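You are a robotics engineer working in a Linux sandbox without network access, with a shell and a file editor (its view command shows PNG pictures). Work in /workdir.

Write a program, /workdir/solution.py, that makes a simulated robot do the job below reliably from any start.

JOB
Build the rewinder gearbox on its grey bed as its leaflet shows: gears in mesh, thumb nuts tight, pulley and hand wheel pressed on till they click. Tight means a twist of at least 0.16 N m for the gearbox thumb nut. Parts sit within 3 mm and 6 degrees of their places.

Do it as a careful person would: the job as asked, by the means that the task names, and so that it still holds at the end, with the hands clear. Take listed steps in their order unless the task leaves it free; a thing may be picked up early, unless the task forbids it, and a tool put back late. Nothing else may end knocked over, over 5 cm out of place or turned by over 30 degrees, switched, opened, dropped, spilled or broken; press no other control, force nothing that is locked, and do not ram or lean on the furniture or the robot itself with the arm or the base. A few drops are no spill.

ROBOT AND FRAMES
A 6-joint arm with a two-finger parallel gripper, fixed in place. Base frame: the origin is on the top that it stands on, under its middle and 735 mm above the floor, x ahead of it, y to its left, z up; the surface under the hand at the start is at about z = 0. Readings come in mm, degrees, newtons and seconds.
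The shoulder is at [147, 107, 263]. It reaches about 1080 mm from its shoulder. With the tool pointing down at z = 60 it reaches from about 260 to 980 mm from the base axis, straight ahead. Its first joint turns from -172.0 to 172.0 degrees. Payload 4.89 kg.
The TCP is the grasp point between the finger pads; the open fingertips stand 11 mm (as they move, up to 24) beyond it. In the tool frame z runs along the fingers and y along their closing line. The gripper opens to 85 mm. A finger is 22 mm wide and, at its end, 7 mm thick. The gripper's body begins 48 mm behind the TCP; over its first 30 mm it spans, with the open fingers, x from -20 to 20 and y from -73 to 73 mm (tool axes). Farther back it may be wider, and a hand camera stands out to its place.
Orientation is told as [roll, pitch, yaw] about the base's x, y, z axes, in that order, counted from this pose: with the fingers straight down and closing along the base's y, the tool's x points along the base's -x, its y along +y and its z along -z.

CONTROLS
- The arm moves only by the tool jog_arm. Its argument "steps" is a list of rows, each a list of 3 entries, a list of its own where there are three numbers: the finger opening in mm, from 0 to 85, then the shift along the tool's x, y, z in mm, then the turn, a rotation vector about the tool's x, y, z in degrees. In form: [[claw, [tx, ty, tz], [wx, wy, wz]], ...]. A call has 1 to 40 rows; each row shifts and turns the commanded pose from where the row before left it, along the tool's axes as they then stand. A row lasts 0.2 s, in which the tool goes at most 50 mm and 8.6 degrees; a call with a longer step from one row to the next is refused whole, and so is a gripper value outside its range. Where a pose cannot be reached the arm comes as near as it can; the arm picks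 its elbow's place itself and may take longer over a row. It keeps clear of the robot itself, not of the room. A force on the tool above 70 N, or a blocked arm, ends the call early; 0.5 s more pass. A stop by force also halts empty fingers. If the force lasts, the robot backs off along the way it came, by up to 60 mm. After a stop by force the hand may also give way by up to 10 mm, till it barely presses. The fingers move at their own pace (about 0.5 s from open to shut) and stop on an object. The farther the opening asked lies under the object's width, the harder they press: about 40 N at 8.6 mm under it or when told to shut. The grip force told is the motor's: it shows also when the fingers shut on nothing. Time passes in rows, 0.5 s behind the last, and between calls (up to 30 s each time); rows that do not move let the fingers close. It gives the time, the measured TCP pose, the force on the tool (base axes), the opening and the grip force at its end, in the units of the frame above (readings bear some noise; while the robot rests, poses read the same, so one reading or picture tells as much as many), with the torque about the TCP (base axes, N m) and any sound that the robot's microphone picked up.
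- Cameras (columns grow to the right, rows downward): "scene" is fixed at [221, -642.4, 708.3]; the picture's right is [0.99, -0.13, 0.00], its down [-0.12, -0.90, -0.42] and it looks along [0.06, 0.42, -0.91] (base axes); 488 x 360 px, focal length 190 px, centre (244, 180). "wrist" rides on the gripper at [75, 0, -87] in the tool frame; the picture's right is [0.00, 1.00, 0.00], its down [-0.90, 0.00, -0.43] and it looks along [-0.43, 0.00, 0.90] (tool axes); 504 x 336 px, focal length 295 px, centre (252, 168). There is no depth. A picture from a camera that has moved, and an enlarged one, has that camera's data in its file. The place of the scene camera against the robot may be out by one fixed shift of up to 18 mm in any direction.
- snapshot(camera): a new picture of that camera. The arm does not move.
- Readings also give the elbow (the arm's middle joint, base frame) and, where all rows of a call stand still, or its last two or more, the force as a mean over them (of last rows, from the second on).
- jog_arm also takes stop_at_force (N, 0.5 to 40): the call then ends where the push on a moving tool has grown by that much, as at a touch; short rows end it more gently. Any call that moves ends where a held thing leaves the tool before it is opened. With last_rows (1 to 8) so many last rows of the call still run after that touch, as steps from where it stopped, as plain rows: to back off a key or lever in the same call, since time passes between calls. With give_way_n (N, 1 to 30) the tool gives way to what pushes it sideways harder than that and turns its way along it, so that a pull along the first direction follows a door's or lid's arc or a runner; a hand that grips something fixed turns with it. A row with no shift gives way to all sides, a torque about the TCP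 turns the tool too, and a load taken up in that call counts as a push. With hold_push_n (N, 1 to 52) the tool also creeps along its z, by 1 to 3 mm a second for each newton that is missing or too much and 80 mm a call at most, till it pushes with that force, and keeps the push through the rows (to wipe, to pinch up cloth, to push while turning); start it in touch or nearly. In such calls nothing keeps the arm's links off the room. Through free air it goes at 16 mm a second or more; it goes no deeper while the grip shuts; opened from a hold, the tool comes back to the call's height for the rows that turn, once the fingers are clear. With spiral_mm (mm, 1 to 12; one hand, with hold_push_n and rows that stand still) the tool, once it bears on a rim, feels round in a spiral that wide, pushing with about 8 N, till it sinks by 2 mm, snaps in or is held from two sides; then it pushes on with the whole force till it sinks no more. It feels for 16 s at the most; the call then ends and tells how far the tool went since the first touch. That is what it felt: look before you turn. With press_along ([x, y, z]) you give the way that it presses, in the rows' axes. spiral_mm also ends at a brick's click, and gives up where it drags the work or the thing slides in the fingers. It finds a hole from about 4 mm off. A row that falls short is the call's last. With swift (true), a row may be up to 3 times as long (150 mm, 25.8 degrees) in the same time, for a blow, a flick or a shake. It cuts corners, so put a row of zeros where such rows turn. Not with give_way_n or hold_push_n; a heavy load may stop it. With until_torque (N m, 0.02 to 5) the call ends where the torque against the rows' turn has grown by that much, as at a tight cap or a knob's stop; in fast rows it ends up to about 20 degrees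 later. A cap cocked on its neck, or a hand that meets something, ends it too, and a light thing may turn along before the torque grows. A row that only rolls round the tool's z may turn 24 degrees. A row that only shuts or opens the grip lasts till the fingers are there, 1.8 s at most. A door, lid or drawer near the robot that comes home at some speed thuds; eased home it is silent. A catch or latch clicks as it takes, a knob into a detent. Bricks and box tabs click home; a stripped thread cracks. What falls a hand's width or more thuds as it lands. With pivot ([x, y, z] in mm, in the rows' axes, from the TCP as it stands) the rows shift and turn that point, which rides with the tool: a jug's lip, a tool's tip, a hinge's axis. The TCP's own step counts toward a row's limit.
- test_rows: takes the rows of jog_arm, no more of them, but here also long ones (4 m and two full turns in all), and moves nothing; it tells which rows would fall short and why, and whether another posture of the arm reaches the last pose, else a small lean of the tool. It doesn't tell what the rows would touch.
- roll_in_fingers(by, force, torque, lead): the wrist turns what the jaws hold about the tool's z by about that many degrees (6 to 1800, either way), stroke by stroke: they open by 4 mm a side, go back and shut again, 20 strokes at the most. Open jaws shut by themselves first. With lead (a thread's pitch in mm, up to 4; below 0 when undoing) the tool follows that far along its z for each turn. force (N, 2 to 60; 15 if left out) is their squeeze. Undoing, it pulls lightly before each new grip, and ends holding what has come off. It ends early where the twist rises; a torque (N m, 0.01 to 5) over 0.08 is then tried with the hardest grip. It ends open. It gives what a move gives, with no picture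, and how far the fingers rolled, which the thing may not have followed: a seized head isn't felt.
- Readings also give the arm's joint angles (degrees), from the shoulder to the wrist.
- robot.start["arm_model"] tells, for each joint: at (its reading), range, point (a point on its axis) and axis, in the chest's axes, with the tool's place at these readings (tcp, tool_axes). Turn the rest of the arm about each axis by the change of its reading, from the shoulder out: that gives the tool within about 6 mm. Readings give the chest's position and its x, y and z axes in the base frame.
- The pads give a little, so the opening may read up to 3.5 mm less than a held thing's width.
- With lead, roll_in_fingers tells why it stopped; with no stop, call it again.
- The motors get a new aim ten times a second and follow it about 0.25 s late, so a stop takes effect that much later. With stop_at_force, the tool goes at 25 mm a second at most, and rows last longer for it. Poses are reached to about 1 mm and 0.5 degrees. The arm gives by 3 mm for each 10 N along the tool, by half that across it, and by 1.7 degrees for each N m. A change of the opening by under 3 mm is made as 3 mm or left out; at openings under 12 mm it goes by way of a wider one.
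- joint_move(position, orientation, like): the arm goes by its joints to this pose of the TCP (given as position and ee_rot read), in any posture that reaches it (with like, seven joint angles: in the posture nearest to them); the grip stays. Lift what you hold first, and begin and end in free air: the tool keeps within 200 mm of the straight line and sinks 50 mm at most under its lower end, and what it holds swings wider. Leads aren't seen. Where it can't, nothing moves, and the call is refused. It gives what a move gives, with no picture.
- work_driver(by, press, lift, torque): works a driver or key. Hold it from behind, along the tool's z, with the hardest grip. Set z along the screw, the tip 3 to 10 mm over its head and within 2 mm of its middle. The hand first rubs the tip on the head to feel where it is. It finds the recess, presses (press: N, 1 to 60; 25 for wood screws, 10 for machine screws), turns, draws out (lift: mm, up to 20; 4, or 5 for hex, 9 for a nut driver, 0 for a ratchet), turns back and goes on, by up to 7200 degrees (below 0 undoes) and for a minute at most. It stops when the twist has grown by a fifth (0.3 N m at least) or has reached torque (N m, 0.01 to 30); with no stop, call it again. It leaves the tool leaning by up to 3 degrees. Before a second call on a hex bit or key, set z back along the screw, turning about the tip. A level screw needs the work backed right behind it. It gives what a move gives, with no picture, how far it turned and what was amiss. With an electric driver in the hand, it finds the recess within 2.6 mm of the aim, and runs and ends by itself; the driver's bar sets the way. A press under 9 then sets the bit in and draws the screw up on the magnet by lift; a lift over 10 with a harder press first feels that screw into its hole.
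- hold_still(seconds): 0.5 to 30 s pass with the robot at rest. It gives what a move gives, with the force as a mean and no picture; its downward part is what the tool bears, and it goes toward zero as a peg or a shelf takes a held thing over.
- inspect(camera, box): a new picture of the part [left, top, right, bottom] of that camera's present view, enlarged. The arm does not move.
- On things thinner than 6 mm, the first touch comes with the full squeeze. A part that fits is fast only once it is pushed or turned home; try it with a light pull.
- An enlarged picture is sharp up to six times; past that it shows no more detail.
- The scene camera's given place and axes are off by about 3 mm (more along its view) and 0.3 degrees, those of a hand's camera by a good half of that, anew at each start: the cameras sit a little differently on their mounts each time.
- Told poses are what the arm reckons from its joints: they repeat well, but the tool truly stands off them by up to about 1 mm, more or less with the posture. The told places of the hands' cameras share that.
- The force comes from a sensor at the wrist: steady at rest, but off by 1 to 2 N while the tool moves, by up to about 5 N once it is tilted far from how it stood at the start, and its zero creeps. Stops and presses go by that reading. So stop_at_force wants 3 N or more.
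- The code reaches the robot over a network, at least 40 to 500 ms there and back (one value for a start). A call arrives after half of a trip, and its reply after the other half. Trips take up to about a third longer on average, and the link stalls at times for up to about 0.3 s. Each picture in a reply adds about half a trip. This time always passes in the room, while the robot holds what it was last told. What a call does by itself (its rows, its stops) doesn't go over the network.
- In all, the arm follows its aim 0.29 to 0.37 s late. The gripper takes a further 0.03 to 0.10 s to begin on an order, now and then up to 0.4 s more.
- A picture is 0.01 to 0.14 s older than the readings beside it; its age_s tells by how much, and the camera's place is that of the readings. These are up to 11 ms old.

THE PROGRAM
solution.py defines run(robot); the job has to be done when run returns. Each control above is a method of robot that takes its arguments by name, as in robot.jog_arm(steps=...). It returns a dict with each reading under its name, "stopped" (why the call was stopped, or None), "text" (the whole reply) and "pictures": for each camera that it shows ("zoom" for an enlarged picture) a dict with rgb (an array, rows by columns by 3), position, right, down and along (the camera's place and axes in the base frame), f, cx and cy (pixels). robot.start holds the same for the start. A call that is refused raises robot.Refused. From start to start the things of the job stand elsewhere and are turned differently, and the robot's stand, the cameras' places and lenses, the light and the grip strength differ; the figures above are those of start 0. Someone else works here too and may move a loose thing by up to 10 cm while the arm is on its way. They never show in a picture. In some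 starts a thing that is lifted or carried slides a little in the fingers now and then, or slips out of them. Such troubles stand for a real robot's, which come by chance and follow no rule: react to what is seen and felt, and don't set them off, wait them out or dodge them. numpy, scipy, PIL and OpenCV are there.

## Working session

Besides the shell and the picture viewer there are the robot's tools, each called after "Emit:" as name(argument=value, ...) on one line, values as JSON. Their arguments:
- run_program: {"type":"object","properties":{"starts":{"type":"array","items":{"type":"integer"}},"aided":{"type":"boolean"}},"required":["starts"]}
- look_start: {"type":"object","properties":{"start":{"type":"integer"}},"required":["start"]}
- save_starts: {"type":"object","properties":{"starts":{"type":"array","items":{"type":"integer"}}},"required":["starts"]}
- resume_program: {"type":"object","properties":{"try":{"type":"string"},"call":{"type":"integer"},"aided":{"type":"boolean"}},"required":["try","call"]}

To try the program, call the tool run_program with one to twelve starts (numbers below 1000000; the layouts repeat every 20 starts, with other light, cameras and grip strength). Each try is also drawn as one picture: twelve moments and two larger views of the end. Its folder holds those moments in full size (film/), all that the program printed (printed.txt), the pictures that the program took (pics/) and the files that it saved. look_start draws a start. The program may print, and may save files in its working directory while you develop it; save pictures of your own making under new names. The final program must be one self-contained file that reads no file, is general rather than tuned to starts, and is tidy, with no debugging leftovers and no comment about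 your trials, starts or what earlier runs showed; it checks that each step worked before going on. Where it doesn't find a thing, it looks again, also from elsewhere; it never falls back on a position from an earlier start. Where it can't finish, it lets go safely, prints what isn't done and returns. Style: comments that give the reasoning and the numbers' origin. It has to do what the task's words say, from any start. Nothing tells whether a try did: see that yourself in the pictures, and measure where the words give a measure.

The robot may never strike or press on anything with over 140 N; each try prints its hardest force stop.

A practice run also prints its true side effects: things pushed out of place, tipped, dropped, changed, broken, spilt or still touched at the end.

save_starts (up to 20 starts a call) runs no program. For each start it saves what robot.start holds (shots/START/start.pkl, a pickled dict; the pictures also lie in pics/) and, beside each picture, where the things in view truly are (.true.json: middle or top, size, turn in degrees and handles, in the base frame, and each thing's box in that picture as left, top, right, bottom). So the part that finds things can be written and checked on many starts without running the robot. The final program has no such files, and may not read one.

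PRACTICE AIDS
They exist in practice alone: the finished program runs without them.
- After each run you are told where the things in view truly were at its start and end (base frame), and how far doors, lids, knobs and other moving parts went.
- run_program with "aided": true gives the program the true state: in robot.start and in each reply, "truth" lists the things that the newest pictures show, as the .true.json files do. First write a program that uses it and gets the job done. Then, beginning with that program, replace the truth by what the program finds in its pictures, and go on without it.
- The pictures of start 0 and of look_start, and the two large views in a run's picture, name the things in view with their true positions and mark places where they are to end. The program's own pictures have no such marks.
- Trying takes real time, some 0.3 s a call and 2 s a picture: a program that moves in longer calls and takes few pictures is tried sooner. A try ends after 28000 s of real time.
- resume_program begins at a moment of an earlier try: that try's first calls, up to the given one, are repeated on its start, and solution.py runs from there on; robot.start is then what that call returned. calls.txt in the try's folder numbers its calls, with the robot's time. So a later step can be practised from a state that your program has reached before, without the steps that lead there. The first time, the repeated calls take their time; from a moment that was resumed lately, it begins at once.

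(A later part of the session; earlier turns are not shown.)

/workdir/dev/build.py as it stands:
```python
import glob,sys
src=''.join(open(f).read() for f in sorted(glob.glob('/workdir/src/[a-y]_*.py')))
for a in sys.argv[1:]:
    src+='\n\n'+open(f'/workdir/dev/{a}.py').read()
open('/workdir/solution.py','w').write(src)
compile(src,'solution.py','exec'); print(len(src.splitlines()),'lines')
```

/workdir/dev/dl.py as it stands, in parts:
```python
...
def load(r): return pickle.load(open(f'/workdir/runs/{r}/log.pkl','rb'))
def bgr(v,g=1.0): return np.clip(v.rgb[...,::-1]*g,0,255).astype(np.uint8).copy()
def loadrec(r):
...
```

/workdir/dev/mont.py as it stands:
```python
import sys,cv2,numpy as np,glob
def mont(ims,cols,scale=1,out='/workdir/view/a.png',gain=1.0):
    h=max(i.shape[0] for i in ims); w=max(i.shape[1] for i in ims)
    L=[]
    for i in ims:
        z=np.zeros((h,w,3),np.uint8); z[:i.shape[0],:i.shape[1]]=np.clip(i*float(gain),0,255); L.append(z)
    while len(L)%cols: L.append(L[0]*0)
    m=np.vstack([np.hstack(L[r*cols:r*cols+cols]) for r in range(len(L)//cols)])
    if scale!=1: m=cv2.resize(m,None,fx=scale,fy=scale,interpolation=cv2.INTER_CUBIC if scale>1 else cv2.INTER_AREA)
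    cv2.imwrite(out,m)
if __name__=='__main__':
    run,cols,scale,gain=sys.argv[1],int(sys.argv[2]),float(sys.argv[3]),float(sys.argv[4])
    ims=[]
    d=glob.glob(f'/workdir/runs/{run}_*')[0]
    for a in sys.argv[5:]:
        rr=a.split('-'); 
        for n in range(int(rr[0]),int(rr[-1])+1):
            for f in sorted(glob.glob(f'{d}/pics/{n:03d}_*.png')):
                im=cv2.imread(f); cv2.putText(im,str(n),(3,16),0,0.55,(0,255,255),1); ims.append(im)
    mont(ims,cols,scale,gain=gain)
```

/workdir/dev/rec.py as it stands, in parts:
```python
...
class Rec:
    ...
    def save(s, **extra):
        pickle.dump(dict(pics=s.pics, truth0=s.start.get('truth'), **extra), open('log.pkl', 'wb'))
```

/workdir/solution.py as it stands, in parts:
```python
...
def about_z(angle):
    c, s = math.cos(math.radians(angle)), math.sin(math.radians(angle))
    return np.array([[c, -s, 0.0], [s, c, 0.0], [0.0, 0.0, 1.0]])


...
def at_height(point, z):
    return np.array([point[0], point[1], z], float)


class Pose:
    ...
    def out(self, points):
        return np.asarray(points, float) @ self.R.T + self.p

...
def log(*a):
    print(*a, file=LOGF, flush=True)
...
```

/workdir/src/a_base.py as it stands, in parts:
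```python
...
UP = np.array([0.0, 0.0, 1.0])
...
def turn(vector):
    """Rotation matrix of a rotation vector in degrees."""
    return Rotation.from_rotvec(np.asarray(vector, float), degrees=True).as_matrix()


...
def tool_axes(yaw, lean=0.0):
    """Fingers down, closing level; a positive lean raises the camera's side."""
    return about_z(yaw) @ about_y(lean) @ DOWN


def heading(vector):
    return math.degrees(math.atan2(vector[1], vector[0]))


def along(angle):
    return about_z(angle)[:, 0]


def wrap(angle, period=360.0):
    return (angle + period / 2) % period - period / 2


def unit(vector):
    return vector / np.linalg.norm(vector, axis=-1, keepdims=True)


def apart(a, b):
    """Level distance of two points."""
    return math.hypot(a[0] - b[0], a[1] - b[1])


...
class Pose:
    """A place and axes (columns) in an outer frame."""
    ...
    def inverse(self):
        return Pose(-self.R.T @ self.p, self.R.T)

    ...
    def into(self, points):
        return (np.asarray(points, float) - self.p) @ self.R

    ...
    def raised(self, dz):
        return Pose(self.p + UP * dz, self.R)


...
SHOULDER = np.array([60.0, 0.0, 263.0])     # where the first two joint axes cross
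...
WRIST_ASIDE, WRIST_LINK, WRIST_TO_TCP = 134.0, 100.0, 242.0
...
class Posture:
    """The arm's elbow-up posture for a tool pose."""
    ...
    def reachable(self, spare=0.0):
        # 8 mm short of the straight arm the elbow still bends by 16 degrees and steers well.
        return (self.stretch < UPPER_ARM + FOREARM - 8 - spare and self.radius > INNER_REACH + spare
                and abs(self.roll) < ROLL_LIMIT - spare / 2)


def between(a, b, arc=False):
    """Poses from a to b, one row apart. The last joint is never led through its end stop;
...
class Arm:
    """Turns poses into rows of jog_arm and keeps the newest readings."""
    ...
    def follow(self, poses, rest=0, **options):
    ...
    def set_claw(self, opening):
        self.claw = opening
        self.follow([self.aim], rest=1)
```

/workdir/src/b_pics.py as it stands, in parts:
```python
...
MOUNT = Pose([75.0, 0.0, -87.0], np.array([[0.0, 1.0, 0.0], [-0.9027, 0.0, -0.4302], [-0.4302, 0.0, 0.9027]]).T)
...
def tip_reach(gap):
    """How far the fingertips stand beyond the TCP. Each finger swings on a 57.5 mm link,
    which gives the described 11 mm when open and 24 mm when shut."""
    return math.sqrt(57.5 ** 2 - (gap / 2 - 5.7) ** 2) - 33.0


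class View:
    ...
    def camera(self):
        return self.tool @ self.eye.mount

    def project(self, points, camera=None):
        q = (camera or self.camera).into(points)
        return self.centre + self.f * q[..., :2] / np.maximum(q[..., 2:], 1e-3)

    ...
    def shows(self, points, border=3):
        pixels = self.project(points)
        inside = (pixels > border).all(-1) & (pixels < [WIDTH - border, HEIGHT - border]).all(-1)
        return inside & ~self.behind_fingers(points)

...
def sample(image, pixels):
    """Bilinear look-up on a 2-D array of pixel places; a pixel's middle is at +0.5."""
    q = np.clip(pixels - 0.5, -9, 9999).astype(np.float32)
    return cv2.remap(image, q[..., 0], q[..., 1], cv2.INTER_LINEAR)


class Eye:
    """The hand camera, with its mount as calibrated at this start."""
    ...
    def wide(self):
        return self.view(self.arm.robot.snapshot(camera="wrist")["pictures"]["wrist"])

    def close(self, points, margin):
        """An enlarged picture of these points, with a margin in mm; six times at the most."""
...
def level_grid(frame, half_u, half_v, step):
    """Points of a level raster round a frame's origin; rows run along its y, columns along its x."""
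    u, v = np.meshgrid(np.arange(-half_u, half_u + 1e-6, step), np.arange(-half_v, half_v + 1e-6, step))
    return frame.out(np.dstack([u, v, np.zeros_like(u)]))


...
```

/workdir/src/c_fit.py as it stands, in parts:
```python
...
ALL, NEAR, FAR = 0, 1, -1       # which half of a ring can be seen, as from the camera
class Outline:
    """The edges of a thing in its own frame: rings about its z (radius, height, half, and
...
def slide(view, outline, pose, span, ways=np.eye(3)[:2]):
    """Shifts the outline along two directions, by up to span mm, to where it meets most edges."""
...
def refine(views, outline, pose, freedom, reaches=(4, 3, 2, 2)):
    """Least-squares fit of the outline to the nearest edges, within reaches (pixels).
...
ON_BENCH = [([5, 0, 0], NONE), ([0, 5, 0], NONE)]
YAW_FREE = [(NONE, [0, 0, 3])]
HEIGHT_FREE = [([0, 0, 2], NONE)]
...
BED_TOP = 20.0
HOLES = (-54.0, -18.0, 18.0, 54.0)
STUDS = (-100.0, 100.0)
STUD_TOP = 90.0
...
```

```bash
cd /workdir && cat >> dev/dl.py <<'E'
def surv(s): return loadrec(f'01[23]_start{s}')
def alltruth(d):
    T=[]
    for tr in [d['truth0']]+[l['truth'] for l in d['pics']]:
        for t in tr or []:
            if not any(k['name']==t['name'] and apart(k['centre'],t['centre'])<4 for k in T): T.append(t)
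    return T
JOB=('gear','shaft','pillar','cover','nut','pulley','hand wheel')
def isjob(t): return any(k in t['name'] for k in JOB) and 'leaflet' not in t['name']
E
cat > /tmp/t.py <<'E'
import sys; sys.path.insert(0,'dev')
from dl import *
import collections
O=collections.defaultdict(list); J=[]
img=np.full((760,1500,3),255,np.uint8)
def P(q): return (int(750+q[0]),int(400-q[1]))
for s in range(20):
    d=surv(s); bed=d['bed']; T=alltruth(d); by=heading(bed.R[:,0])
    n=0
    for t in T:
        q=bed.into(t['centre'])
        if isjob(t):
            n+=1; J.append((*q[:2],apart(t['centre'],SHOULDER)))
            cv2.circle(img,P(q),int(min(t['size'][:2])/2),(200,100,0) if 'shaft' not in t['name'] else (0,0,0),1)
        else:
            O[t['name']].append((*q,*t['size'],wrap(t['yaw']-by) if 'yaw' in t else 0))
            if 'yaw' in t:
                b=cv2.boxPoints((P(q),tuple(t['size'][:2]),-(t['yaw']-by))).astype(int); cv2.polylines(img,[b],True,(0,0,255) if t['size'][2]>30 else (0,180,0),1)
    cv2.circle(img,P(bed.into(SHOULDER)),10,(255,0,255),-1)
    if n!=20: print(s,n,[t['name'] for t in T if isjob(t)])
J=np.array(J); print(J.min(0),J.max(0))
for k,v in O.items():
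    v=np.array(v); print(k,len(v),v.min(0).round().astype(int),v.max(0).round().astype(int))
cv2.rectangle(img,P((-134,34)),P((134,-34)),(0,0,0),2)
cv2.imwrite('view/a.png',img)
E
python3 /tmp/t.py
```

```text
Traceback (most recent call last):
  File "/tmp/t.py", line 16, in <module>
    O[t['name']].append((*q,*t['size'],wrap(t['yaw']-by) if 'yaw' in t else 0))
                             ~^^^^^^^^
KeyError: 'size'
```

View /workdir/view/a.png

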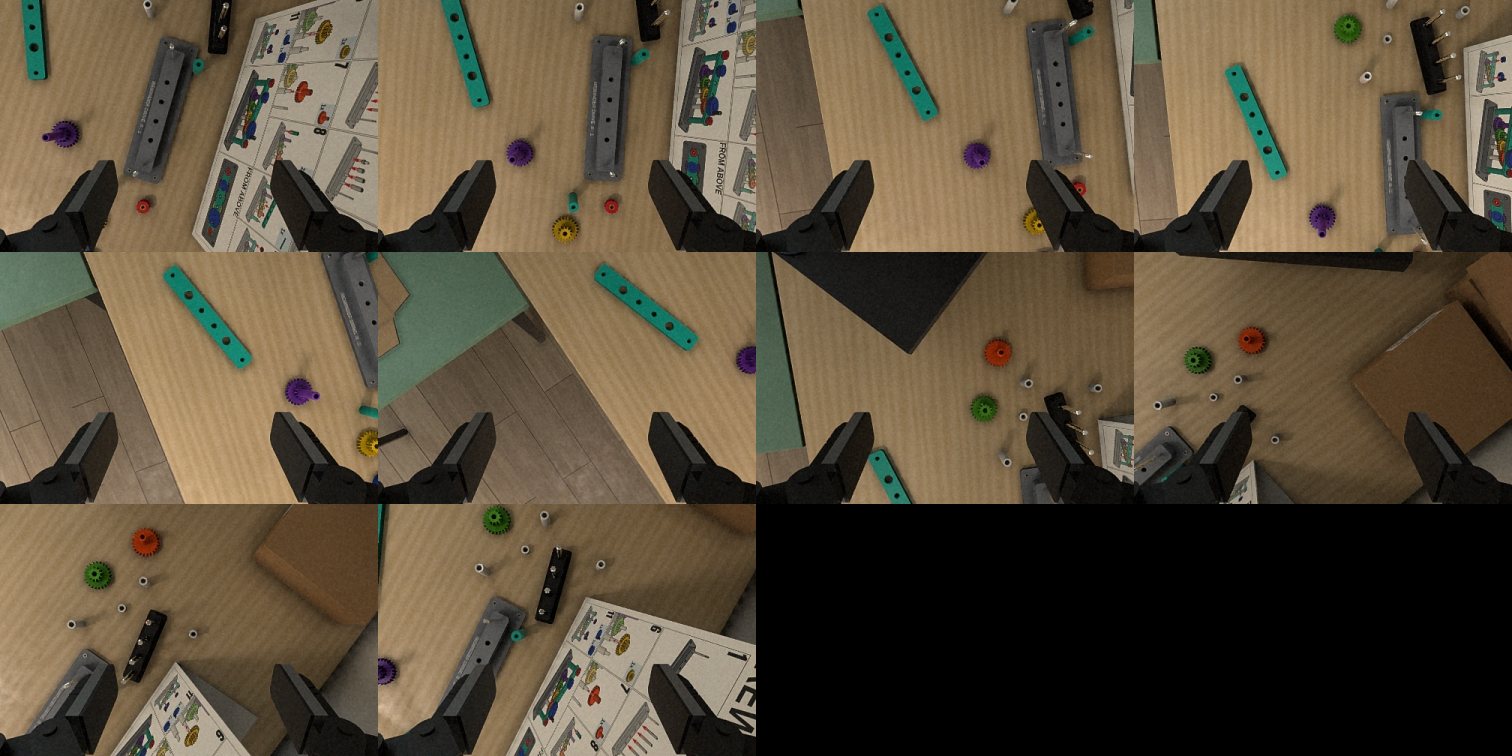

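```bash
cd /workdir && sed -i "s/    for t in T:/    for t in T:\n        t.setdefault('size',[0,0,0])/" /tmp/t.py && python3 /tmp/t.py
```

```text
1 17 ['steel shaft', 'purple gear wheel', 'steel shaft', 'medium gear spacer', 'green gear wheel', 'steel shaft', 'long gear spacer', 'yellow gear wheel', 'steel shaft', 'extra long gear spacer', 'orange gear wheel', 'cover pillar', 'cover pillar', 'gearbox cover', 'gearbox thumb nut', 'belt pulley', 'short gear spacer']
2 17 ['steel shaft', 'short gear spacer', 'purple gear wheel', 'steel shaft', 'medium gear spacer', 'green gear wheel', 'steel shaft', 'long gear spacer', 'yellow gear wheel', 'steel shaft', 'extra long gear spacer', 'orange gear wheel', 'cover pillar', 'cover pillar', 'gearbox cover', 'gearbox thumb nut', 'gearbox thumb nut']
3 19 ['purple gear wheel', 'medium gear spacer', 'green gear wheel', 'yellow gear wheel', 'steel shaft', 'extra long gear spacer', 'orange gear wheel', 'cover pillar', 'cover pillar', 'gearbox cover', 'gearbox thumb nut', 'gearbox thumb nut', 'belt pulley', 'hand wheel', 'short gear spacer', 'long gear spacer', 'steel shaft', 'steel shaft', 'steel shaft']
5 19 ['purple gear wheel', 'green gear wheel', 'long gear spacer', 'yellow gear wheel', 'extra long gear spacer', 'orange gear wheel', 'cover pillar', 'cover pillar', 'gearbox cover', 'gearbox thumb nut', 'gearbox thumb nut', 'belt pulley', 'hand wheel', 'steel shaft', 'steel shaft', 'medium gear spacer', 'steel shaft', 'steel shaft', 'short gear spacer']
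8 16 ['steel shaft', 'short gear spacer', 'purple gear wheel', 'steel shaft', 'medium gear spacer', 'green gear wheel', 'steel shaft', 'long gear spacer', 'yellow gear wheel', 'steel shaft', 'extra long gear spacer', 'orange gear wheel', 'cover pillar', 'cover pillar', 'gearbox cover', 'gearbox thumb nut']
10 19 ['short gear spacer', 'purple gear wheel', 'medium gear spacer', 'green gear wheel', 'steel shaft', 'yellow gear wheel', 'steel shaft', 'extra long gear spacer', 'orange gear wheel', 'cover pillar', 'cover pillar', 'gearbox cover', 'gearbox thumb nut', 'gearbox thumb nut', 'belt pulley', 'hand wheel', 'steel shaft', 'steel shaft', 'long gear spacer']
11 18 ['steel shaft', 'short gear spacer', 'purple gear wheel', 'steel shaft', 'medium gear spacer', 'green gear wheel', 'steel shaft', 'yellow gear wheel', 'steel shaft', 'extra long gear spacer', 'orange gear wheel', 'cover pillar', 'gearbox cover', 'gearbox thumb nut', 'gearbox thumb nut', 'belt pulley', 'long gear spacer', 'cover pillar']
12 19 ['steel shaft', 'short gear spacer', 'purple gear wheel', 'steel shaft', 'medium gear spacer', 'green gear wheel', 'steel shaft', 'long gear spacer', 'yellow gear wheel', 'steel shaft', 'extra long gear spacer', 'orange gear wheel', 'cover pillar', 'cover pillar', 'gearbox cover', 'gearbox thumb nut', 'gearbox thumb nut', 'belt pulley', 'hand wheel']
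13 19 ['short gear spacer', 'purple gear wheel', 'medium gear spacer', 'green gear wheel', 'yellow gear wheel', 'steel shaft', 'extra long gear spacer', 'orange gear wheel', 'cover pillar', 'cover pillar', 'gearbox cover', 'gearbox thumb nut', 'gearbox thumb nut', 'belt pulley', 'hand wheel', 'steel shaft', 'steel shaft', 'steel shaft', 'long gear spacer']
18 19 ['steel shaft', 'purple gear wheel', 'medium gear spacer', 'green gear wheel', 'long gear spacer', 'yellow gear wheel', 'steel shaft', 'extra long gear spacer', 'orange gear wheel', 'cover pillar', 'cover pillar', 'gearbox cover', 'gearbox thumb nut', 'gearbox thumb nut', 'belt pulley', 'hand wheel', 'steel shaft', 'steel shaft', 'short gear spacer']
[-433.96 -320.54  165.06] [410.43 271.95 988.55]
gearbox leaflet 16 [-99 218 130 420 193 265  -3] [ 60 258 132 420 193 265   6]
black lead plug 30 [439 -11   3  14  12  33   0] [514  -6   5  14  12  33   0]
black motor lead 16 [ 458 -104   -1    0    0    0    0] [ 494 -101    1    0    0    0    0]
yellow lead plug 9 [518  -9   3  14  12  33   0] [556  -6   5  14  12  33   0]
yellow end stop lead 5 [ 538 -105    0    0    0    0    0] [ 574 -101    1    0    0    0    0]
filament carton 2 [-549  230   34  205  205   70   -2] [-514  232   34  205  205   70   -2]
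red lead plug 3 [598  -8   4  14  12  33   0] [635  -6   4  14  12  33   0]
brown flat box lid flap 1 [-399 -642    1    0    0    0    0] [-399 -642    1    0    0    0    0]
brown flat box right lid wing 1 [-293 -742    1    0    0    0    0] [-293 -742    1    0    0    0    0]
```

View /workdir/view/a.png

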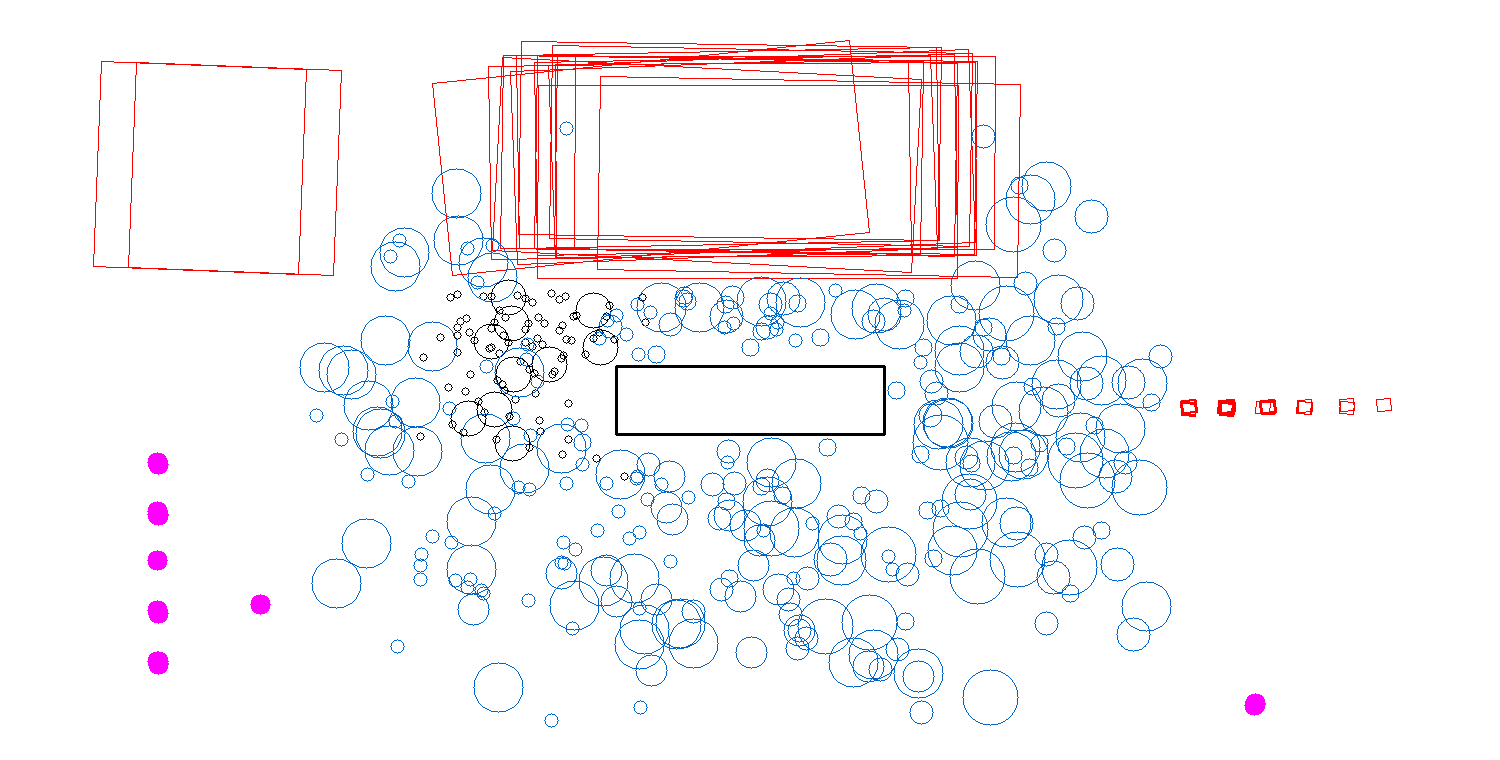

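```bash
cd /workdir && cat > /tmp/t.py <<'E'
import sys; sys.path.insert(0,'dev')
from dl import *
ims=[]
for s in map(int,sys.argv[1:]):
    d=surv(s); bed=d['bed']
    g=level_grid(bed@Pose([0,20,0]),600,380,1.6)
    best=np.zeros(g.shape[:2]); im=np.zeros(g.shape,np.float32)
    for v in d['views']:
        if v.tag!='survey': continue
        w=v.shows(g)*unit(v.camera.p-g)[...,2]
        c=sample(v.rgb,v.project(g)); m=w>best; im[m]=c[m]; best[m]=w[m]
    im=np.clip(im[::-1,:,::-1]*1.3,0,255).astype(np.uint8).copy(); cv2.putText(im,str(s),(5,20),0,0.7,(0,255,255),2); ims.append(im)
mont(ims,2)
E
python3 /tmp/t.py 15 3 19 9 6 14
```

```text
(no output)
```

View /workdir/view/a.png

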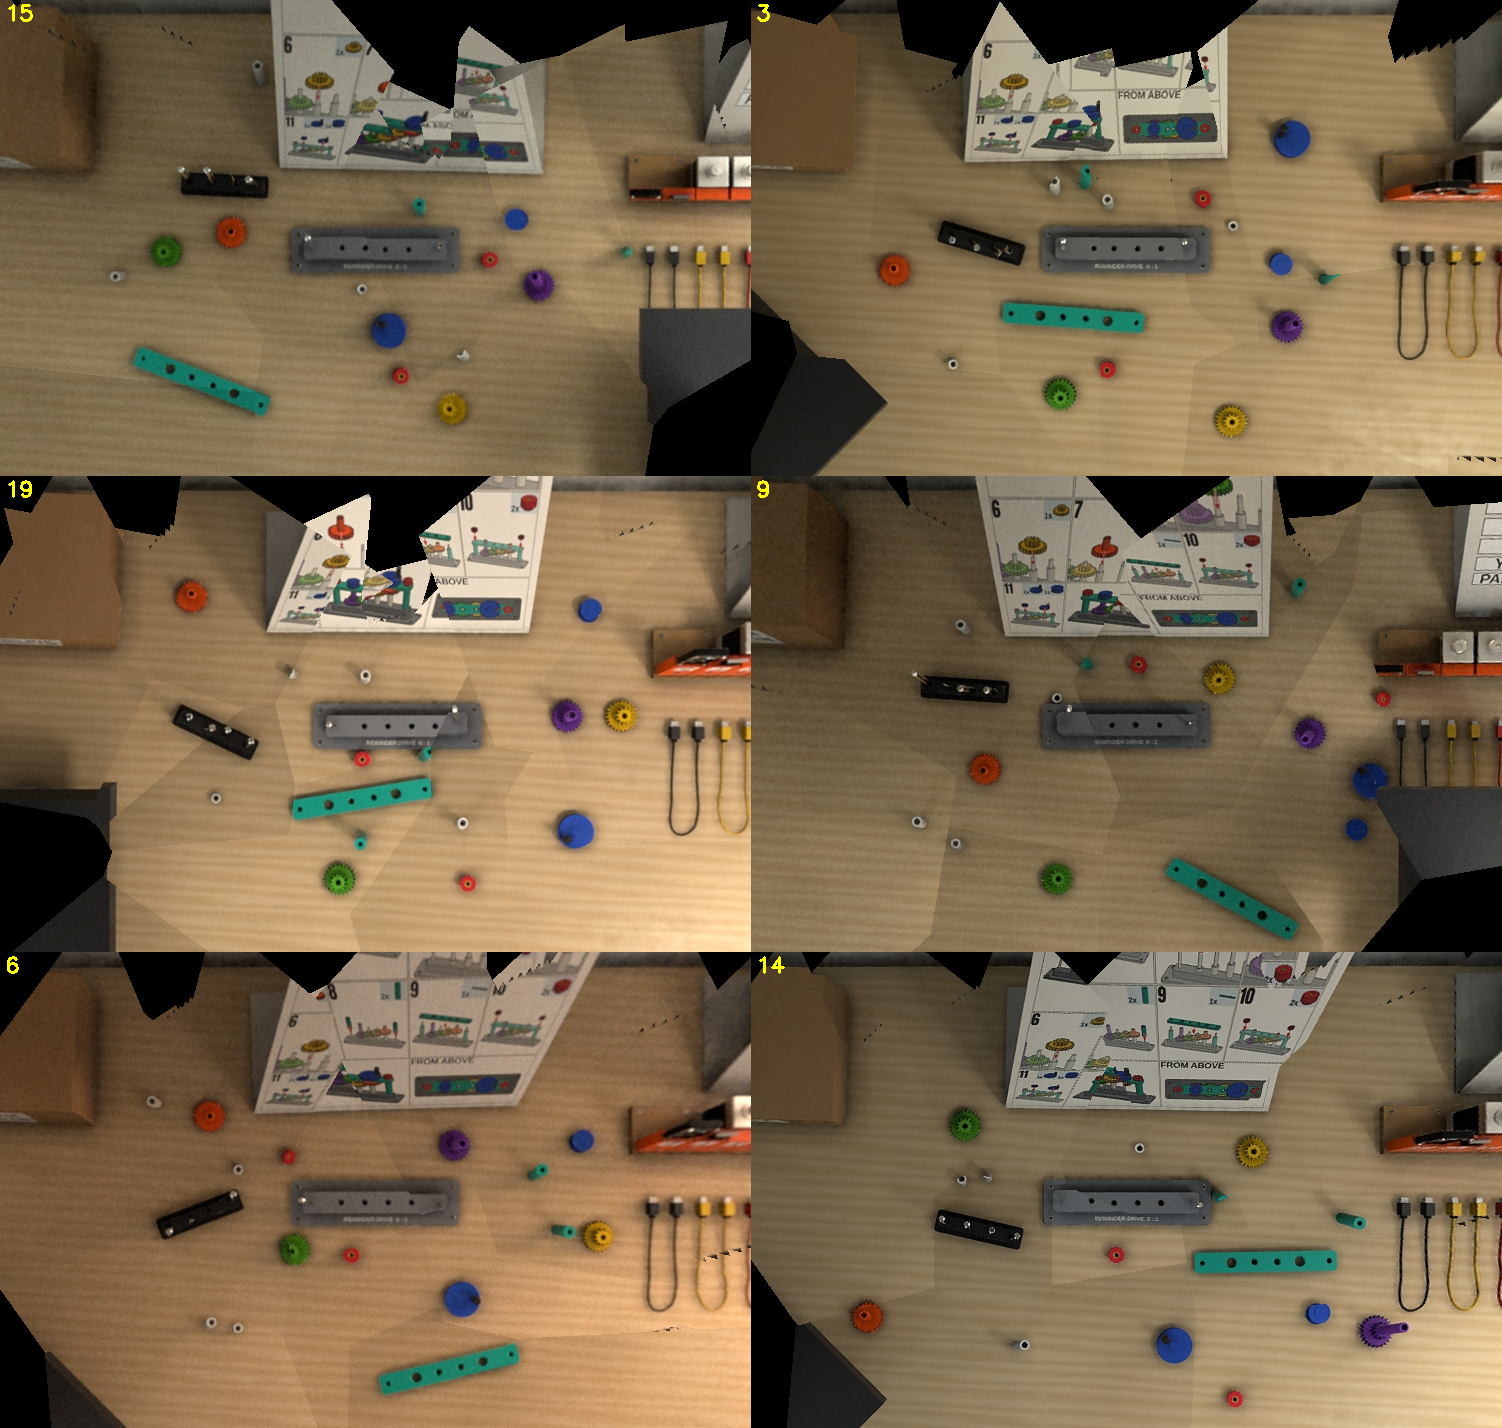

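```bash
cd /workdir
cat > /tmp/t.py <<'E'
import sys; sys.path.insert(0,'dev')
from dl import *
ims=[]
for s in (6,14,9,19,0,7):
    d=surv(s); t=[k for k in alltruth(d) if 'leaflet' in k['name']][0]
    P=Pose(at_height(t['centre'],0),about_z(t['yaw']))
    c=P.out([[-210,-96,0],[210,-96,0],[210,38,265],[-210,38,265],[-210,-96,0],[-210,96,0],[-210,38,265],[210,38,265],[210,96,0],[210,-96,0]])
    v=[v for v in d['views'] if v.tag=='over'][-1]
    im=bgr(v,1.2)
    for a,b in zip(c[:-1],c[1:]):
        for x,y in v.project(np.linspace(a,b,40)): cv2.circle(im,(int(x),int(y)),1,(0,0,255),-1)
    ims.append(im)
mont(ims,3)
E
python3 /tmp/t.py
```

```text
(no output)
```

View /workdir/view/a.png

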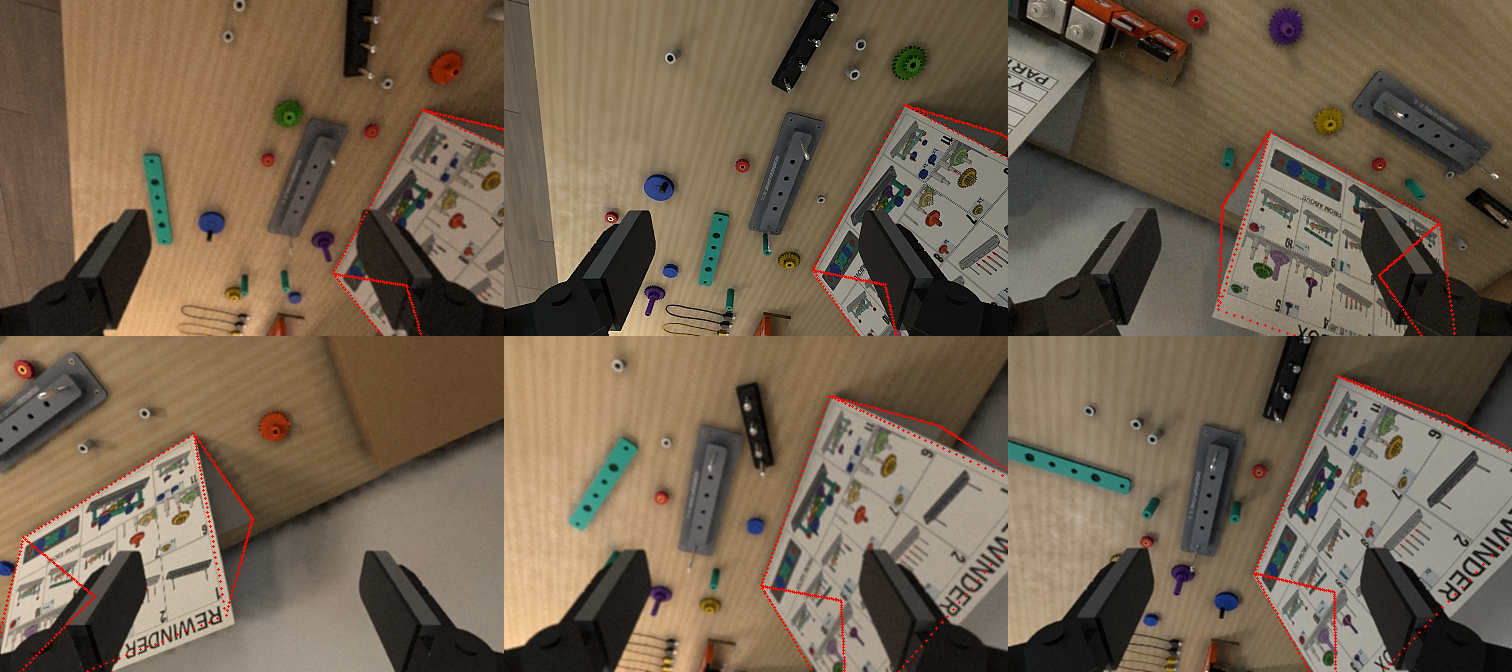

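```bash
cd /workdir && cat > src/d_parts.py <<'E'


# ---------------------------------------------------------------- the parts

def disc_points(radius, z):
    """Points about 6 mm apart on a level disc."""
    rings = [[[0.0, 0.0, z]]]
    for r in np.arange(radius, 2, -7.0):
        a = np.linspace(0, 2 * math.pi, max(8, int(r * 1.2)), endpoint=False)
        rings.append(np.stack([r * np.cos(a), r * np.sin(a), z + 0 * a], 1))
    return np.concatenate(rings)


def stack_points(stack):
    """Points on the tops and sides of a stack of discs (radius, from, to)."""
    points = []
    for radius, low, high in stack:
        rim = disc_points(radius, 0.0)[1:1 + max(8, int(radius * 1.2))]
        points += [disc_points(radius, high)] + [rim + UP * z for z in np.arange(low, high - 2, 9.0)]
    return np.concatenate(points)


def block_points(half_x, half_y, top, step=6.0):
    x, y = (np.linspace(-h, h, math.ceil(2 * h / step) + 1) for h in (half_x, half_y))
    return np.stack(np.meshgrid(x, y, [top]), -1).reshape(-1, 3)


class Kind:
    """A kind of part. Its frame lies in the middle of its foot. stack is its shape as discs
    (radius, from, to); it is gripped where it is `width` wide, with the fingertips at height `tips`."""

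    def __init__(self, name, colour, stack, width, tips, outline, count=1):
        self.name, self.colour, self.stack, self.count = name, colour, stack, count
        self.width, self.tips, self.outline = width, tips, outline
        self.radius, self.height = np.max(stack, 0)[[0, 2]]
        self.points = stack_points(stack)


def spacer_kind(name, h):
    outline = Outline(rings=[(7.3, h, ALL), (4.2, h - 0.8, ALL), (7.5, 0.3, NEAR)], walls=[(7.5, 1, h - 1)])
    return Kind(name + " spacer", "white", [(7.5, 0, h)], 15.0, max(2.0, h - 22.0), outline)


def hub_outline(low, h):
    return Outline(rings=[(4.2, h - 0.8, ALL), (6.0, h, ALL), (7.0, h - 1, FAR)], walls=[(7.0, low, h - 2)])


# All sizes were measured from enlarged pictures. The fingers take 20 mm of a part's length where
# it has so much, and keep 2 mm over the bench or over a gear's big wheel.
WHEEL, PINION = (25.5, 0, 8), (13.5, 8, 19)
PINION_BORE = Outline(rings=[(4.2, 18.2, ALL), (5.0, 19, FAR)])
SHAFT = Kind("shaft", "steel", [(4, 0, 72)], 8.0, 52.0,
             Outline(rings=[(2.8, 72, ALL), (4.0, 70.8, ALL)], walls=[(4.0, 40, 69)]), count=4)
SPACERS = [spacer_kind(*k) for k in (("short", 8), ("medium", 18), ("long", 28), ("extra long", 38))]
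PURPLE = Kind("purple gear", "purple", [WHEEL, PINION, (7, 19, 62)], 14.0, 40.0, hub_outline(24, 62))
GREEN = Kind("green gear", "green", [WHEEL, PINION], 26.0, 10.0, PINION_BORE)
YELLOW = Kind("yellow gear", "yellow", [WHEEL, PINION], 26.0, 10.0, PINION_BORE)
ORANGE = Kind("orange gear", "orange", [WHEEL, (7, 8, 32)], 14.0, 12.0, hub_outline(10, 32))
PILLAR = Kind("pillar", "teal", [(9, 0, 49)], 18.0, 28.0,
              Outline(rings=[(8.8, 49, ALL), (3.2, 48.2, ALL), (9.0, 0.3, NEAR)], walls=[(9.0, 1, 48)]), count=2)
NUT = Kind("thumb nut", "red", [(12.5, 0, 14)], 24.0, 2.0, Outline(rings=[(4.75, 14, ALL), (3.1, 13.8, ALL)]), count=2)
PULLEY = Kind("pulley", "blue", [(17, 0, 13)], 34.0, 2.0,
              Outline(rings=[(16.9, 12.6, ALL), (8.6, 14, ALL), (17.0, 0.3, NEAR)]))
HAND_WHEEL = Kind("hand wheel", "blue", [(28, 0, 11)], 56.0, 2.0,
                  Outline(rings=[(27.8, 11, FAR), (9.4, 14, ALL), (28.0, 0.3, NEAR)]))
HAND_WHEEL.points = np.concatenate([HAND_WHEEL.points, stack_points([(6, 11, 38)]) + [20, 0, 0]])     # its handle
COVER_HOLES = ((-100, 3.3), (-54, 7.5), (-18, 4.4), (18, 4.4), (54, 7.5), (100, 3.3))
COVER = Kind("cover", "teal", [(113, 0, 8)], 32.0, 2.0,
             Outline(rings=[(r, 8, ALL, u, 0) for u, r in COVER_HOLES],
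                     lines=[((-100, v, 8), (100, v, 8)) for v in (-16, 16)]))
COVER.points = block_points(112, 16, 8)
RACK = Kind("rack", "black", [(72, 0, 20)], 36.0, 0.0, None)
RACK.points = block_points(70, 18, 20)
RACK_HOLES, RACK_FLOOR = (-51.0, -17.0, 17.0, 51.0), 4.0


class Part:
    def __init__(self, kind, pose):
        self.kind, self.pose, self.fitted = kind, pose, False

    @property
    def points(self):
        return self.pose.out(self.kind.points)
E
cat > src/f_room.py <<'E'


# ---------------------------------------------------------------- keeping clear

def hand_boxes(gap):
    """The hand as boxes in the tool's axes, mirrored in y: corner, corner and the room to leave."""
    tip, g = tip_reach(gap), gap / 2
    return np.array([
        (-11, g, tip - 20, 11, g + 8, tip, 0),                          # fingertips
        (-11, g, tip - 37, 11, g + 17, tip - 20, 1),                    # rest of the pads
        (-20, g, tip - 57, 20, g + 32, tip - 37, 2),                    # finger links
        (-20, min(g, 9), -49, 20, 68, max(tip - 57, -48), 3),           # knuckles
        (-20, 0, -78, 20, 73, -48, 3),                                  # body, as described
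        (-40, 0, -200, 40, 63, -78, 6),
        (40, 0, -104, 96, 46, -68, 6),                                  # camera
    ], float)


def box_distance(q, low, high):
    """Signed distance of points to boxes."""
    d = np.maximum(low - q[:, None], q[:, None] - high)
    return np.linalg.norm(np.maximum(d, 0), axis=2) + np.minimum(d.max(2), 0)


def clearance(tool, gap, points, load=None):
    """The least room in mm between the robot, with what it holds (points in the tool's axes),
    and the points; 40 stands for plenty."""
    room, q = 40.0, tool.into(points)
    near = q[(np.abs(q[:, 0] - 28) < 115) & (np.abs(q[:, 1]) < 120) & (q[:, 2] < 65) & (q[:, 2] > -245)]
    if len(near):
        boxes = hand_boxes(gap)
        near[:, 1] = np.abs(near[:, 1])
        low = np.where((boxes[:, :3] == 0) & [False, True, False], -99, boxes[:, :3])
        room = min(room, (box_distance(near, low, boxes[:, 3:6]) - boxes[:, 6]).min())
    if load is not None:
        room = min(room, box_distance(q, load.min(0), load.max(0)).min())
    tall = points[points[:, 2] > 110]
    if len(tall):
        posture = Posture(tool)
        middle = posture.forearm_end + WRIST_ASIDE * along(posture.swing + 90)
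        joints = [posture.wrist, middle, *np.linspace(posture.forearm_end, posture.elbow, 5)]
        # The wrist's housings reach 65 mm from their joints.
        room = min(room, np.linalg.norm(tall[:, None] - joints, axis=2).min() - 70)
    return room


def tent_points(half_width, half_depth, height, step=14.0):
    x, t = np.meshgrid(np.arange(-half_width, half_width + 1, step), np.linspace(-1, 1, int(2 * height / step) // 2 * 2 + 1))
    return np.stack([x, t * half_depth, (1 - np.abs(t)) * height], -1).reshape(-1, 3)


LEAFLET = (210.0, 96.0, 265.0)      # a tent card: half width, half depth, height


class Bench:
    """What is known to stand on the bench."""

    def __init__(self, bed):
        self.bed, self.parts, self.leaflet = bed, [], None
        self.fixed = bed.out(np.concatenate([block_points(134, 34, 6), block_points(112, 16, BED_TOP)]
                                            + [stack_points([(3, BED_TOP, STUD_TOP)]) + [u, 0, 0] for u in STUDS]))

    def add(self, points):
        self.fixed = np.concatenate([self.fixed, points])

    def points(self, without=()):
        return np.concatenate([self.fixed] + [part.points for part in self.parts if part not in without])

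    def loose(self, kind):
        return [part for part in self.parts if part.kind is kind and not part.fitted]
E
cat > dev/z_mech.py <<'E'
NAMES = {'steel shaft': SHAFT, 'short gear spacer': SPACERS[0], 'medium gear spacer': SPACERS[1], 'long gear spacer': SPACERS[2], 'extra long gear spacer': SPACERS[3],
         'purple gear wheel': PURPLE, 'green gear wheel': GREEN, 'yellow gear wheel': YELLOW, 'orange gear wheel': ORANGE, 'cover pillar': PILLAR, 'gearbox cover': COVER,
         'gearbox thumb nut': NUT, 'belt pulley': PULLEY, 'hand wheel': HAND_WHEEL}
S5 = [('steel shaft', 414, -129, 4, 0), ('steel shaft', 442, -148, 4, 0), ('steel shaft', 471, -166, 4, 0), ('steel shaft', 499, -185, 4, 0), ('short gear spacer', 378, -185, 0, 0), ('medium gear spacer', 448, -63, 0, 0),
      ('long gear spacer', 340, -133, 0, 0), ('extra long gear spacer', 394, -267, 0, 0), ('purple gear wheel', 510, -517, 0, 0), ('green gear wheel', 311, -219, 0, 0), ('yellow gear wheel', 678, -551, 0, 0),
      ('orange gear wheel', 267, -120, 0, 0), ('cover pillar', 640, -498, 0, 0), ('cover pillar', 524, -241, 0, 0), ('gearbox cover', 297, -461, 0, -26), ('gearbox thumb nut', 700, -454, 0, 0), ('gearbox thumb nut', 879, -448, 0, 0),
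      ('belt pulley', 838, -594, 0, 0), ('hand wheel', 746, -612, 0, 2)]
class Mech:
    def __init__(s, robot):
        s.robot = robot; s.arm = Arm(robot); s.eye = Eye(s.arm)
        s.arm.claw = min(85, max(0, s.arm.gap))
        s.eye.mount = MOUNT @ Pose(MOUNT.R.T @ (np.array([75.03, -2.55, -87.68]) - MOUNT.p), turn([0.23, -0.09, 0.08]))
        s.bed = Pose([558.2, -339.1, 2.0], about_z(-44.95))
        s.bench = Bench(s.bed)
        s.bench.add(Pose([711, -184, 0], about_z(-45)).out(tent_points(*LEAFLET)))
        s.bench.parts = [Part(NAMES[n], Pose([x, y, z + 1], about_z(a))) for n, x, y, z, a in S5] + [Part(RACK, Pose([456, -157, 0], about_z(-33)))]
    def go(s, pose, **k):
        why = s.arm.follow(between(s.arm.aim, pose), rest=1, **k)
        if why or np.linalg.norm(s.arm.pose.p - pose.p) > 2: log('SHORT', why, s.arm.pose.p, pose.p)
        return why
    def travel(s, pose, z=200):
        a = s.arm.aim; up = Pose(at_height(a.p, max(z, a.p[2])), a.R); over = Pose(at_height(pose.p, max(z, pose.p[2])), pose.R)
        why = s.arm.follow(between(a, up) + between(up, over) + between(over, pose), rest=1)
        if why or np.linalg.norm(s.arm.pose.p - pose.p) > 2: log('SHORT', why, s.arm.pose.p, pose.p)
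    def grasp(s, part, yaw, lean=0):
        k = part.kind; R = tool_axes(yaw, lean)
        return Pose(part.pose.p + UP * (k.tips + 11 * abs(math.sin(math.radians(lean))) * (k.tips < 15)) - R[:, 2] * tip_reach(k.width), R)
    def pick(s, part):
        k = part.kind; arm = s.arm; pts = s.bench.points([part]); pts = pts[np.linalg.norm(pts[:, :2] - part.pose.p[:2], axis=1) < 330]
        op = k.width + 12; best = None
        yaws = range(0, 360, 10) if k is not COVER else heading(part.pose.R[:, 0]) + np.array([0, 180])
        for lean in (0, 15):
            for yaw in yaws:
                g = s.grasp(part, yaw, lean); po = Posture(g)
                if not po.reachable() or not Posture(Pose(at_height(g.p, 200) - 45 * g.R[:, 0], g.R)).reachable(): continue
                c = min(clearance(g.raised(dz), op, pts) for dz in (0, 20, 50, 100))
                sc = min(c, 12) - abs(lean) - abs(po.roll) / 100
                if best is None or sc > best[0]: best = (sc, yaw, lean, c)
        _, yaw, lean, c = best
        log('PICK', k.name, best); s.robot.tag = k.name + ' look'
        g = s.grasp(part, yaw, lean); arm.claw = 85.
        s.travel(Pose(at_height(g.p, 200) - 40 * tool_axes(yaw)[:, 0] * (lean == 0), g.R))
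        s.eye.wide()
        for t in s.robot.seen[-1]:
            if NAMES.get(t['name']) is k and 5 < apart(t['centre'], part.pose.p) < 130 and k.count == 1:
                log('MOVED', t); part.pose = Pose(at_height(t['centre'], 1), about_z(t['yaw'])); return s.pick(part)
        v1 = s.eye.close(part.points, 6)
        pose, sc = slide(v1, k.outline, part.pose, 4)
        free = ON_BENCH + (YAW_FREE if k is COVER else [])
        pose, share = refine([v1], k.outline, pose, free)
        log(' fit1', pose.p, round(sc, 2), round(share, 2)); part.pose = pose
        if k is COVER: yaw = yaw + wrap(heading(pose.R[:, 0]) - yaw, 180)
        g = s.grasp(part, yaw, lean)
        s.go(g.raised(k.height - k.tips + 25)); s.robot.tag = k.name + ' hover'
        v2 = s.eye.close(part.points if k is not SHAFT else part.pose.out([[0, 0, 72], [0, 0, 45]]), 8)
        p2, sc = slide(v2, k.outline, pose, 2.5, np.array([[0, 0, 1.], g.R[:, 1]]))
        pose, share = refine([v1, v2], k.outline, Pose(pose.p + UP * (p2.p[2] - pose.p[2]), pose.R), free + HEIGHT_FREE)
        log(' fit2', p2.p, pose.p, round(sc, 2), round(share, 2)); part.pose = pose
        g = s.grasp(part, yaw, lean)
        arm.set_claw(op)
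        s.go(g, stop_at_force=8)
        arm.set_claw(max(0, k.width - 10))
        s.held = arm.pose.inverse() @ part.pose; s.part = part
        log(' gripped', arm.gap, s.held.p)
        s.go(arm.aim.raised(30)); s.inhand('lifted')
    def inhand(s, tag):
        s.robot.tag = s.part.kind.name + ' ' + tag
        s.eye.close((s.arm.pose @ s.held).out(s.part.kind.points), 5)
        log(' truth', [(t['centre'], t['tilt']) for t in s.robot.seen[-1] if NAMES.get(t['name']) is s.part.kind and apart(t['centre'], s.arm.pose.p) < 30])
    def over(s, u, z, yaw_off=0):
        lean = math.degrees(math.asin((s.held.R.T @ [1, 0, 0])[2]))
        R = tool_axes(heading(s.bed.R[:, 0]) + yaw_off, lean)
        return Pose(s.bed.out([u, 0, z]) - R @ s.held.p, R)
    def put(s, u, entry, seat, force=8, release=True):
        arm = s.arm; k = s.part.kind
        s.travel(s.over(u, entry + 6)); s.inhand('over')
        log('PUT', k.name, u)
        end = s.over(u, seat - 2.5)
        for i in range(4):
            why = s.go(end, stop_at_force=force + 4 * i)
            z = s.bed.into((arm.pose @ s.held).p)
            log('  foot at', z - [u, 0, 0], 'want', seat, 'F', s.bed.R.T @ arm.force)
            if z[2] < seat + 2: break
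            if k in (GREEN, YELLOW, ORANGE) and z[2] < seat + 12:
                s.go(arm.aim.raised(2)); end = s.over(u, seat - 2.5, 5 * (i + 1)); s.go(Pose(arm.aim.p, end.R))
        if release: s.release()
    def release(s):
        arm = s.arm; s.part.pose = arm.pose @ s.held; s.part.fitted = True
        arm.set_claw(s.part.kind.width + 12)
        s.go(Pose(at_height(arm.aim.p, 150), arm.aim.R))
def run(robot):
    robot = Rec(robot)
    try:
        m = Mech(robot)
        STEPS(m)
    except Exception:
        traceback.print_exc(file=sys.stdout)
    robot.save(mount=(m.eye.mount.p, m.eye.mount.R))
E
cat > dev/z_m1.py <<'E'
def STEPS(m):
    L = m.bench.loose
    for u in HOLES:
        m.pick(L(SHAFT)[-1]); m.put(u, 20, 4)
    for u, k in zip(HOLES, SPACERS):
        m.pick(L(k)[0]); m.put(u, 76, 20)
    for u, k, z in zip(HOLES, (PURPLE, GREEN, YELLOW, ORANGE), (28, 38, 48, 58)):
        m.pick(L(k)[0]); m.put(u, 76, z)
E
python3 dev/build.py rec z_mech z_m1
```

```text
860 lines
```

Emit:
run_program(starts=[5], aided=true)

```text
start 5: the program ran to its end; ended at 292 s after 188 calls; force stops 0; side effects: none; picture: runs/014_start5/film.png
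truly, at the start (base frame, mm): purple gear wheel middle [510.0, -517.0, 31.0], turned -162.0 degrees; green gear wheel middle [311.0, -219.0, 10.0], turned -60.0 degrees; long gear spacer middle [340.0, -133.0, 14.0], turned -26.0 degrees; yellow gear wheel middle [678.0, -551.0, 10.0], turned 117.0 degrees; extra long gear spacer middle [394.0, -267.0, 19.0], turned -45.0 degrees; orange gear wheel middle [267.0, -120.0, 16.0], turned 31.0 degrees; cover pillar middle [640.0, -498.0, 25.0], turned -40.0 degrees; cover pillar middle [524.0, -241.0, 25.0], turned 66.0 degrees; gearbox cover middle [297.0, -461.0, 4.0], turned -26.0 degrees; gearbox thumb nut middle [700.0, -454.0, 7.0], turned 53.0 degrees; gearbox thumb nut middle [879.0, -448.0, 7.0], turned -88.0 degrees; belt pulley middle [838.0, -594.0, 7.0], turned 106.0 degrees; hand wheel middle [746.0, -612.0, 19.0], turned 2.0 degrees; gearbox leaflet middle [711.0, -184.0, 133.0], turned -45.0 degrees
truly, at the end (base frame, mm): steel shaft middle [596.0, -378.0, 42.0], turned -34.0 degrees; purple gear wheel middle [520.0, -301.0, 61.0], turned -147.0 degrees; steel shaft middle [571.0, -352.0, 42.0], turned -34.0 degrees; green gear wheel middle [545.0, -326.0, 50.0], turned -40.0 degrees; steel shaft middle [545.0, -326.0, 42.0], turned -35.0 degrees; yellow gear wheel middle [572.0, -352.0, 60.0], turned 120.0 degrees; orange gear wheel middle [596.0, -378.0, 76.0], turned 51.0 degrees; cover pillar middle [640.0, -498.0, 25.0], turned -40.0 degrees; cover pillar middle [524.0, -241.0, 25.0], turned 66.0 degrees; gearbox cover middle [297.0, -461.0, 4.0], turned -26.0 degrees; gearbox thumb nut middle [700.0, -454.0, 7.0], turned 53.0 degrees; gearbox thumb nut middle [879.0, -448.0, 7.0], turned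 -88.0 degrees; belt pulley middle [838.0, -594.0, 7.0], turned 106.0 degrees; hand wheel middle [746.0, -612.0, 19.0], turned 2.0 degrees; gearbox leaflet middle [711.0, -184.0, 133.0], turned -45.0 degrees; shaft rack middle [456.0, -157.0, 10.0], turned -33.0 degrees
```

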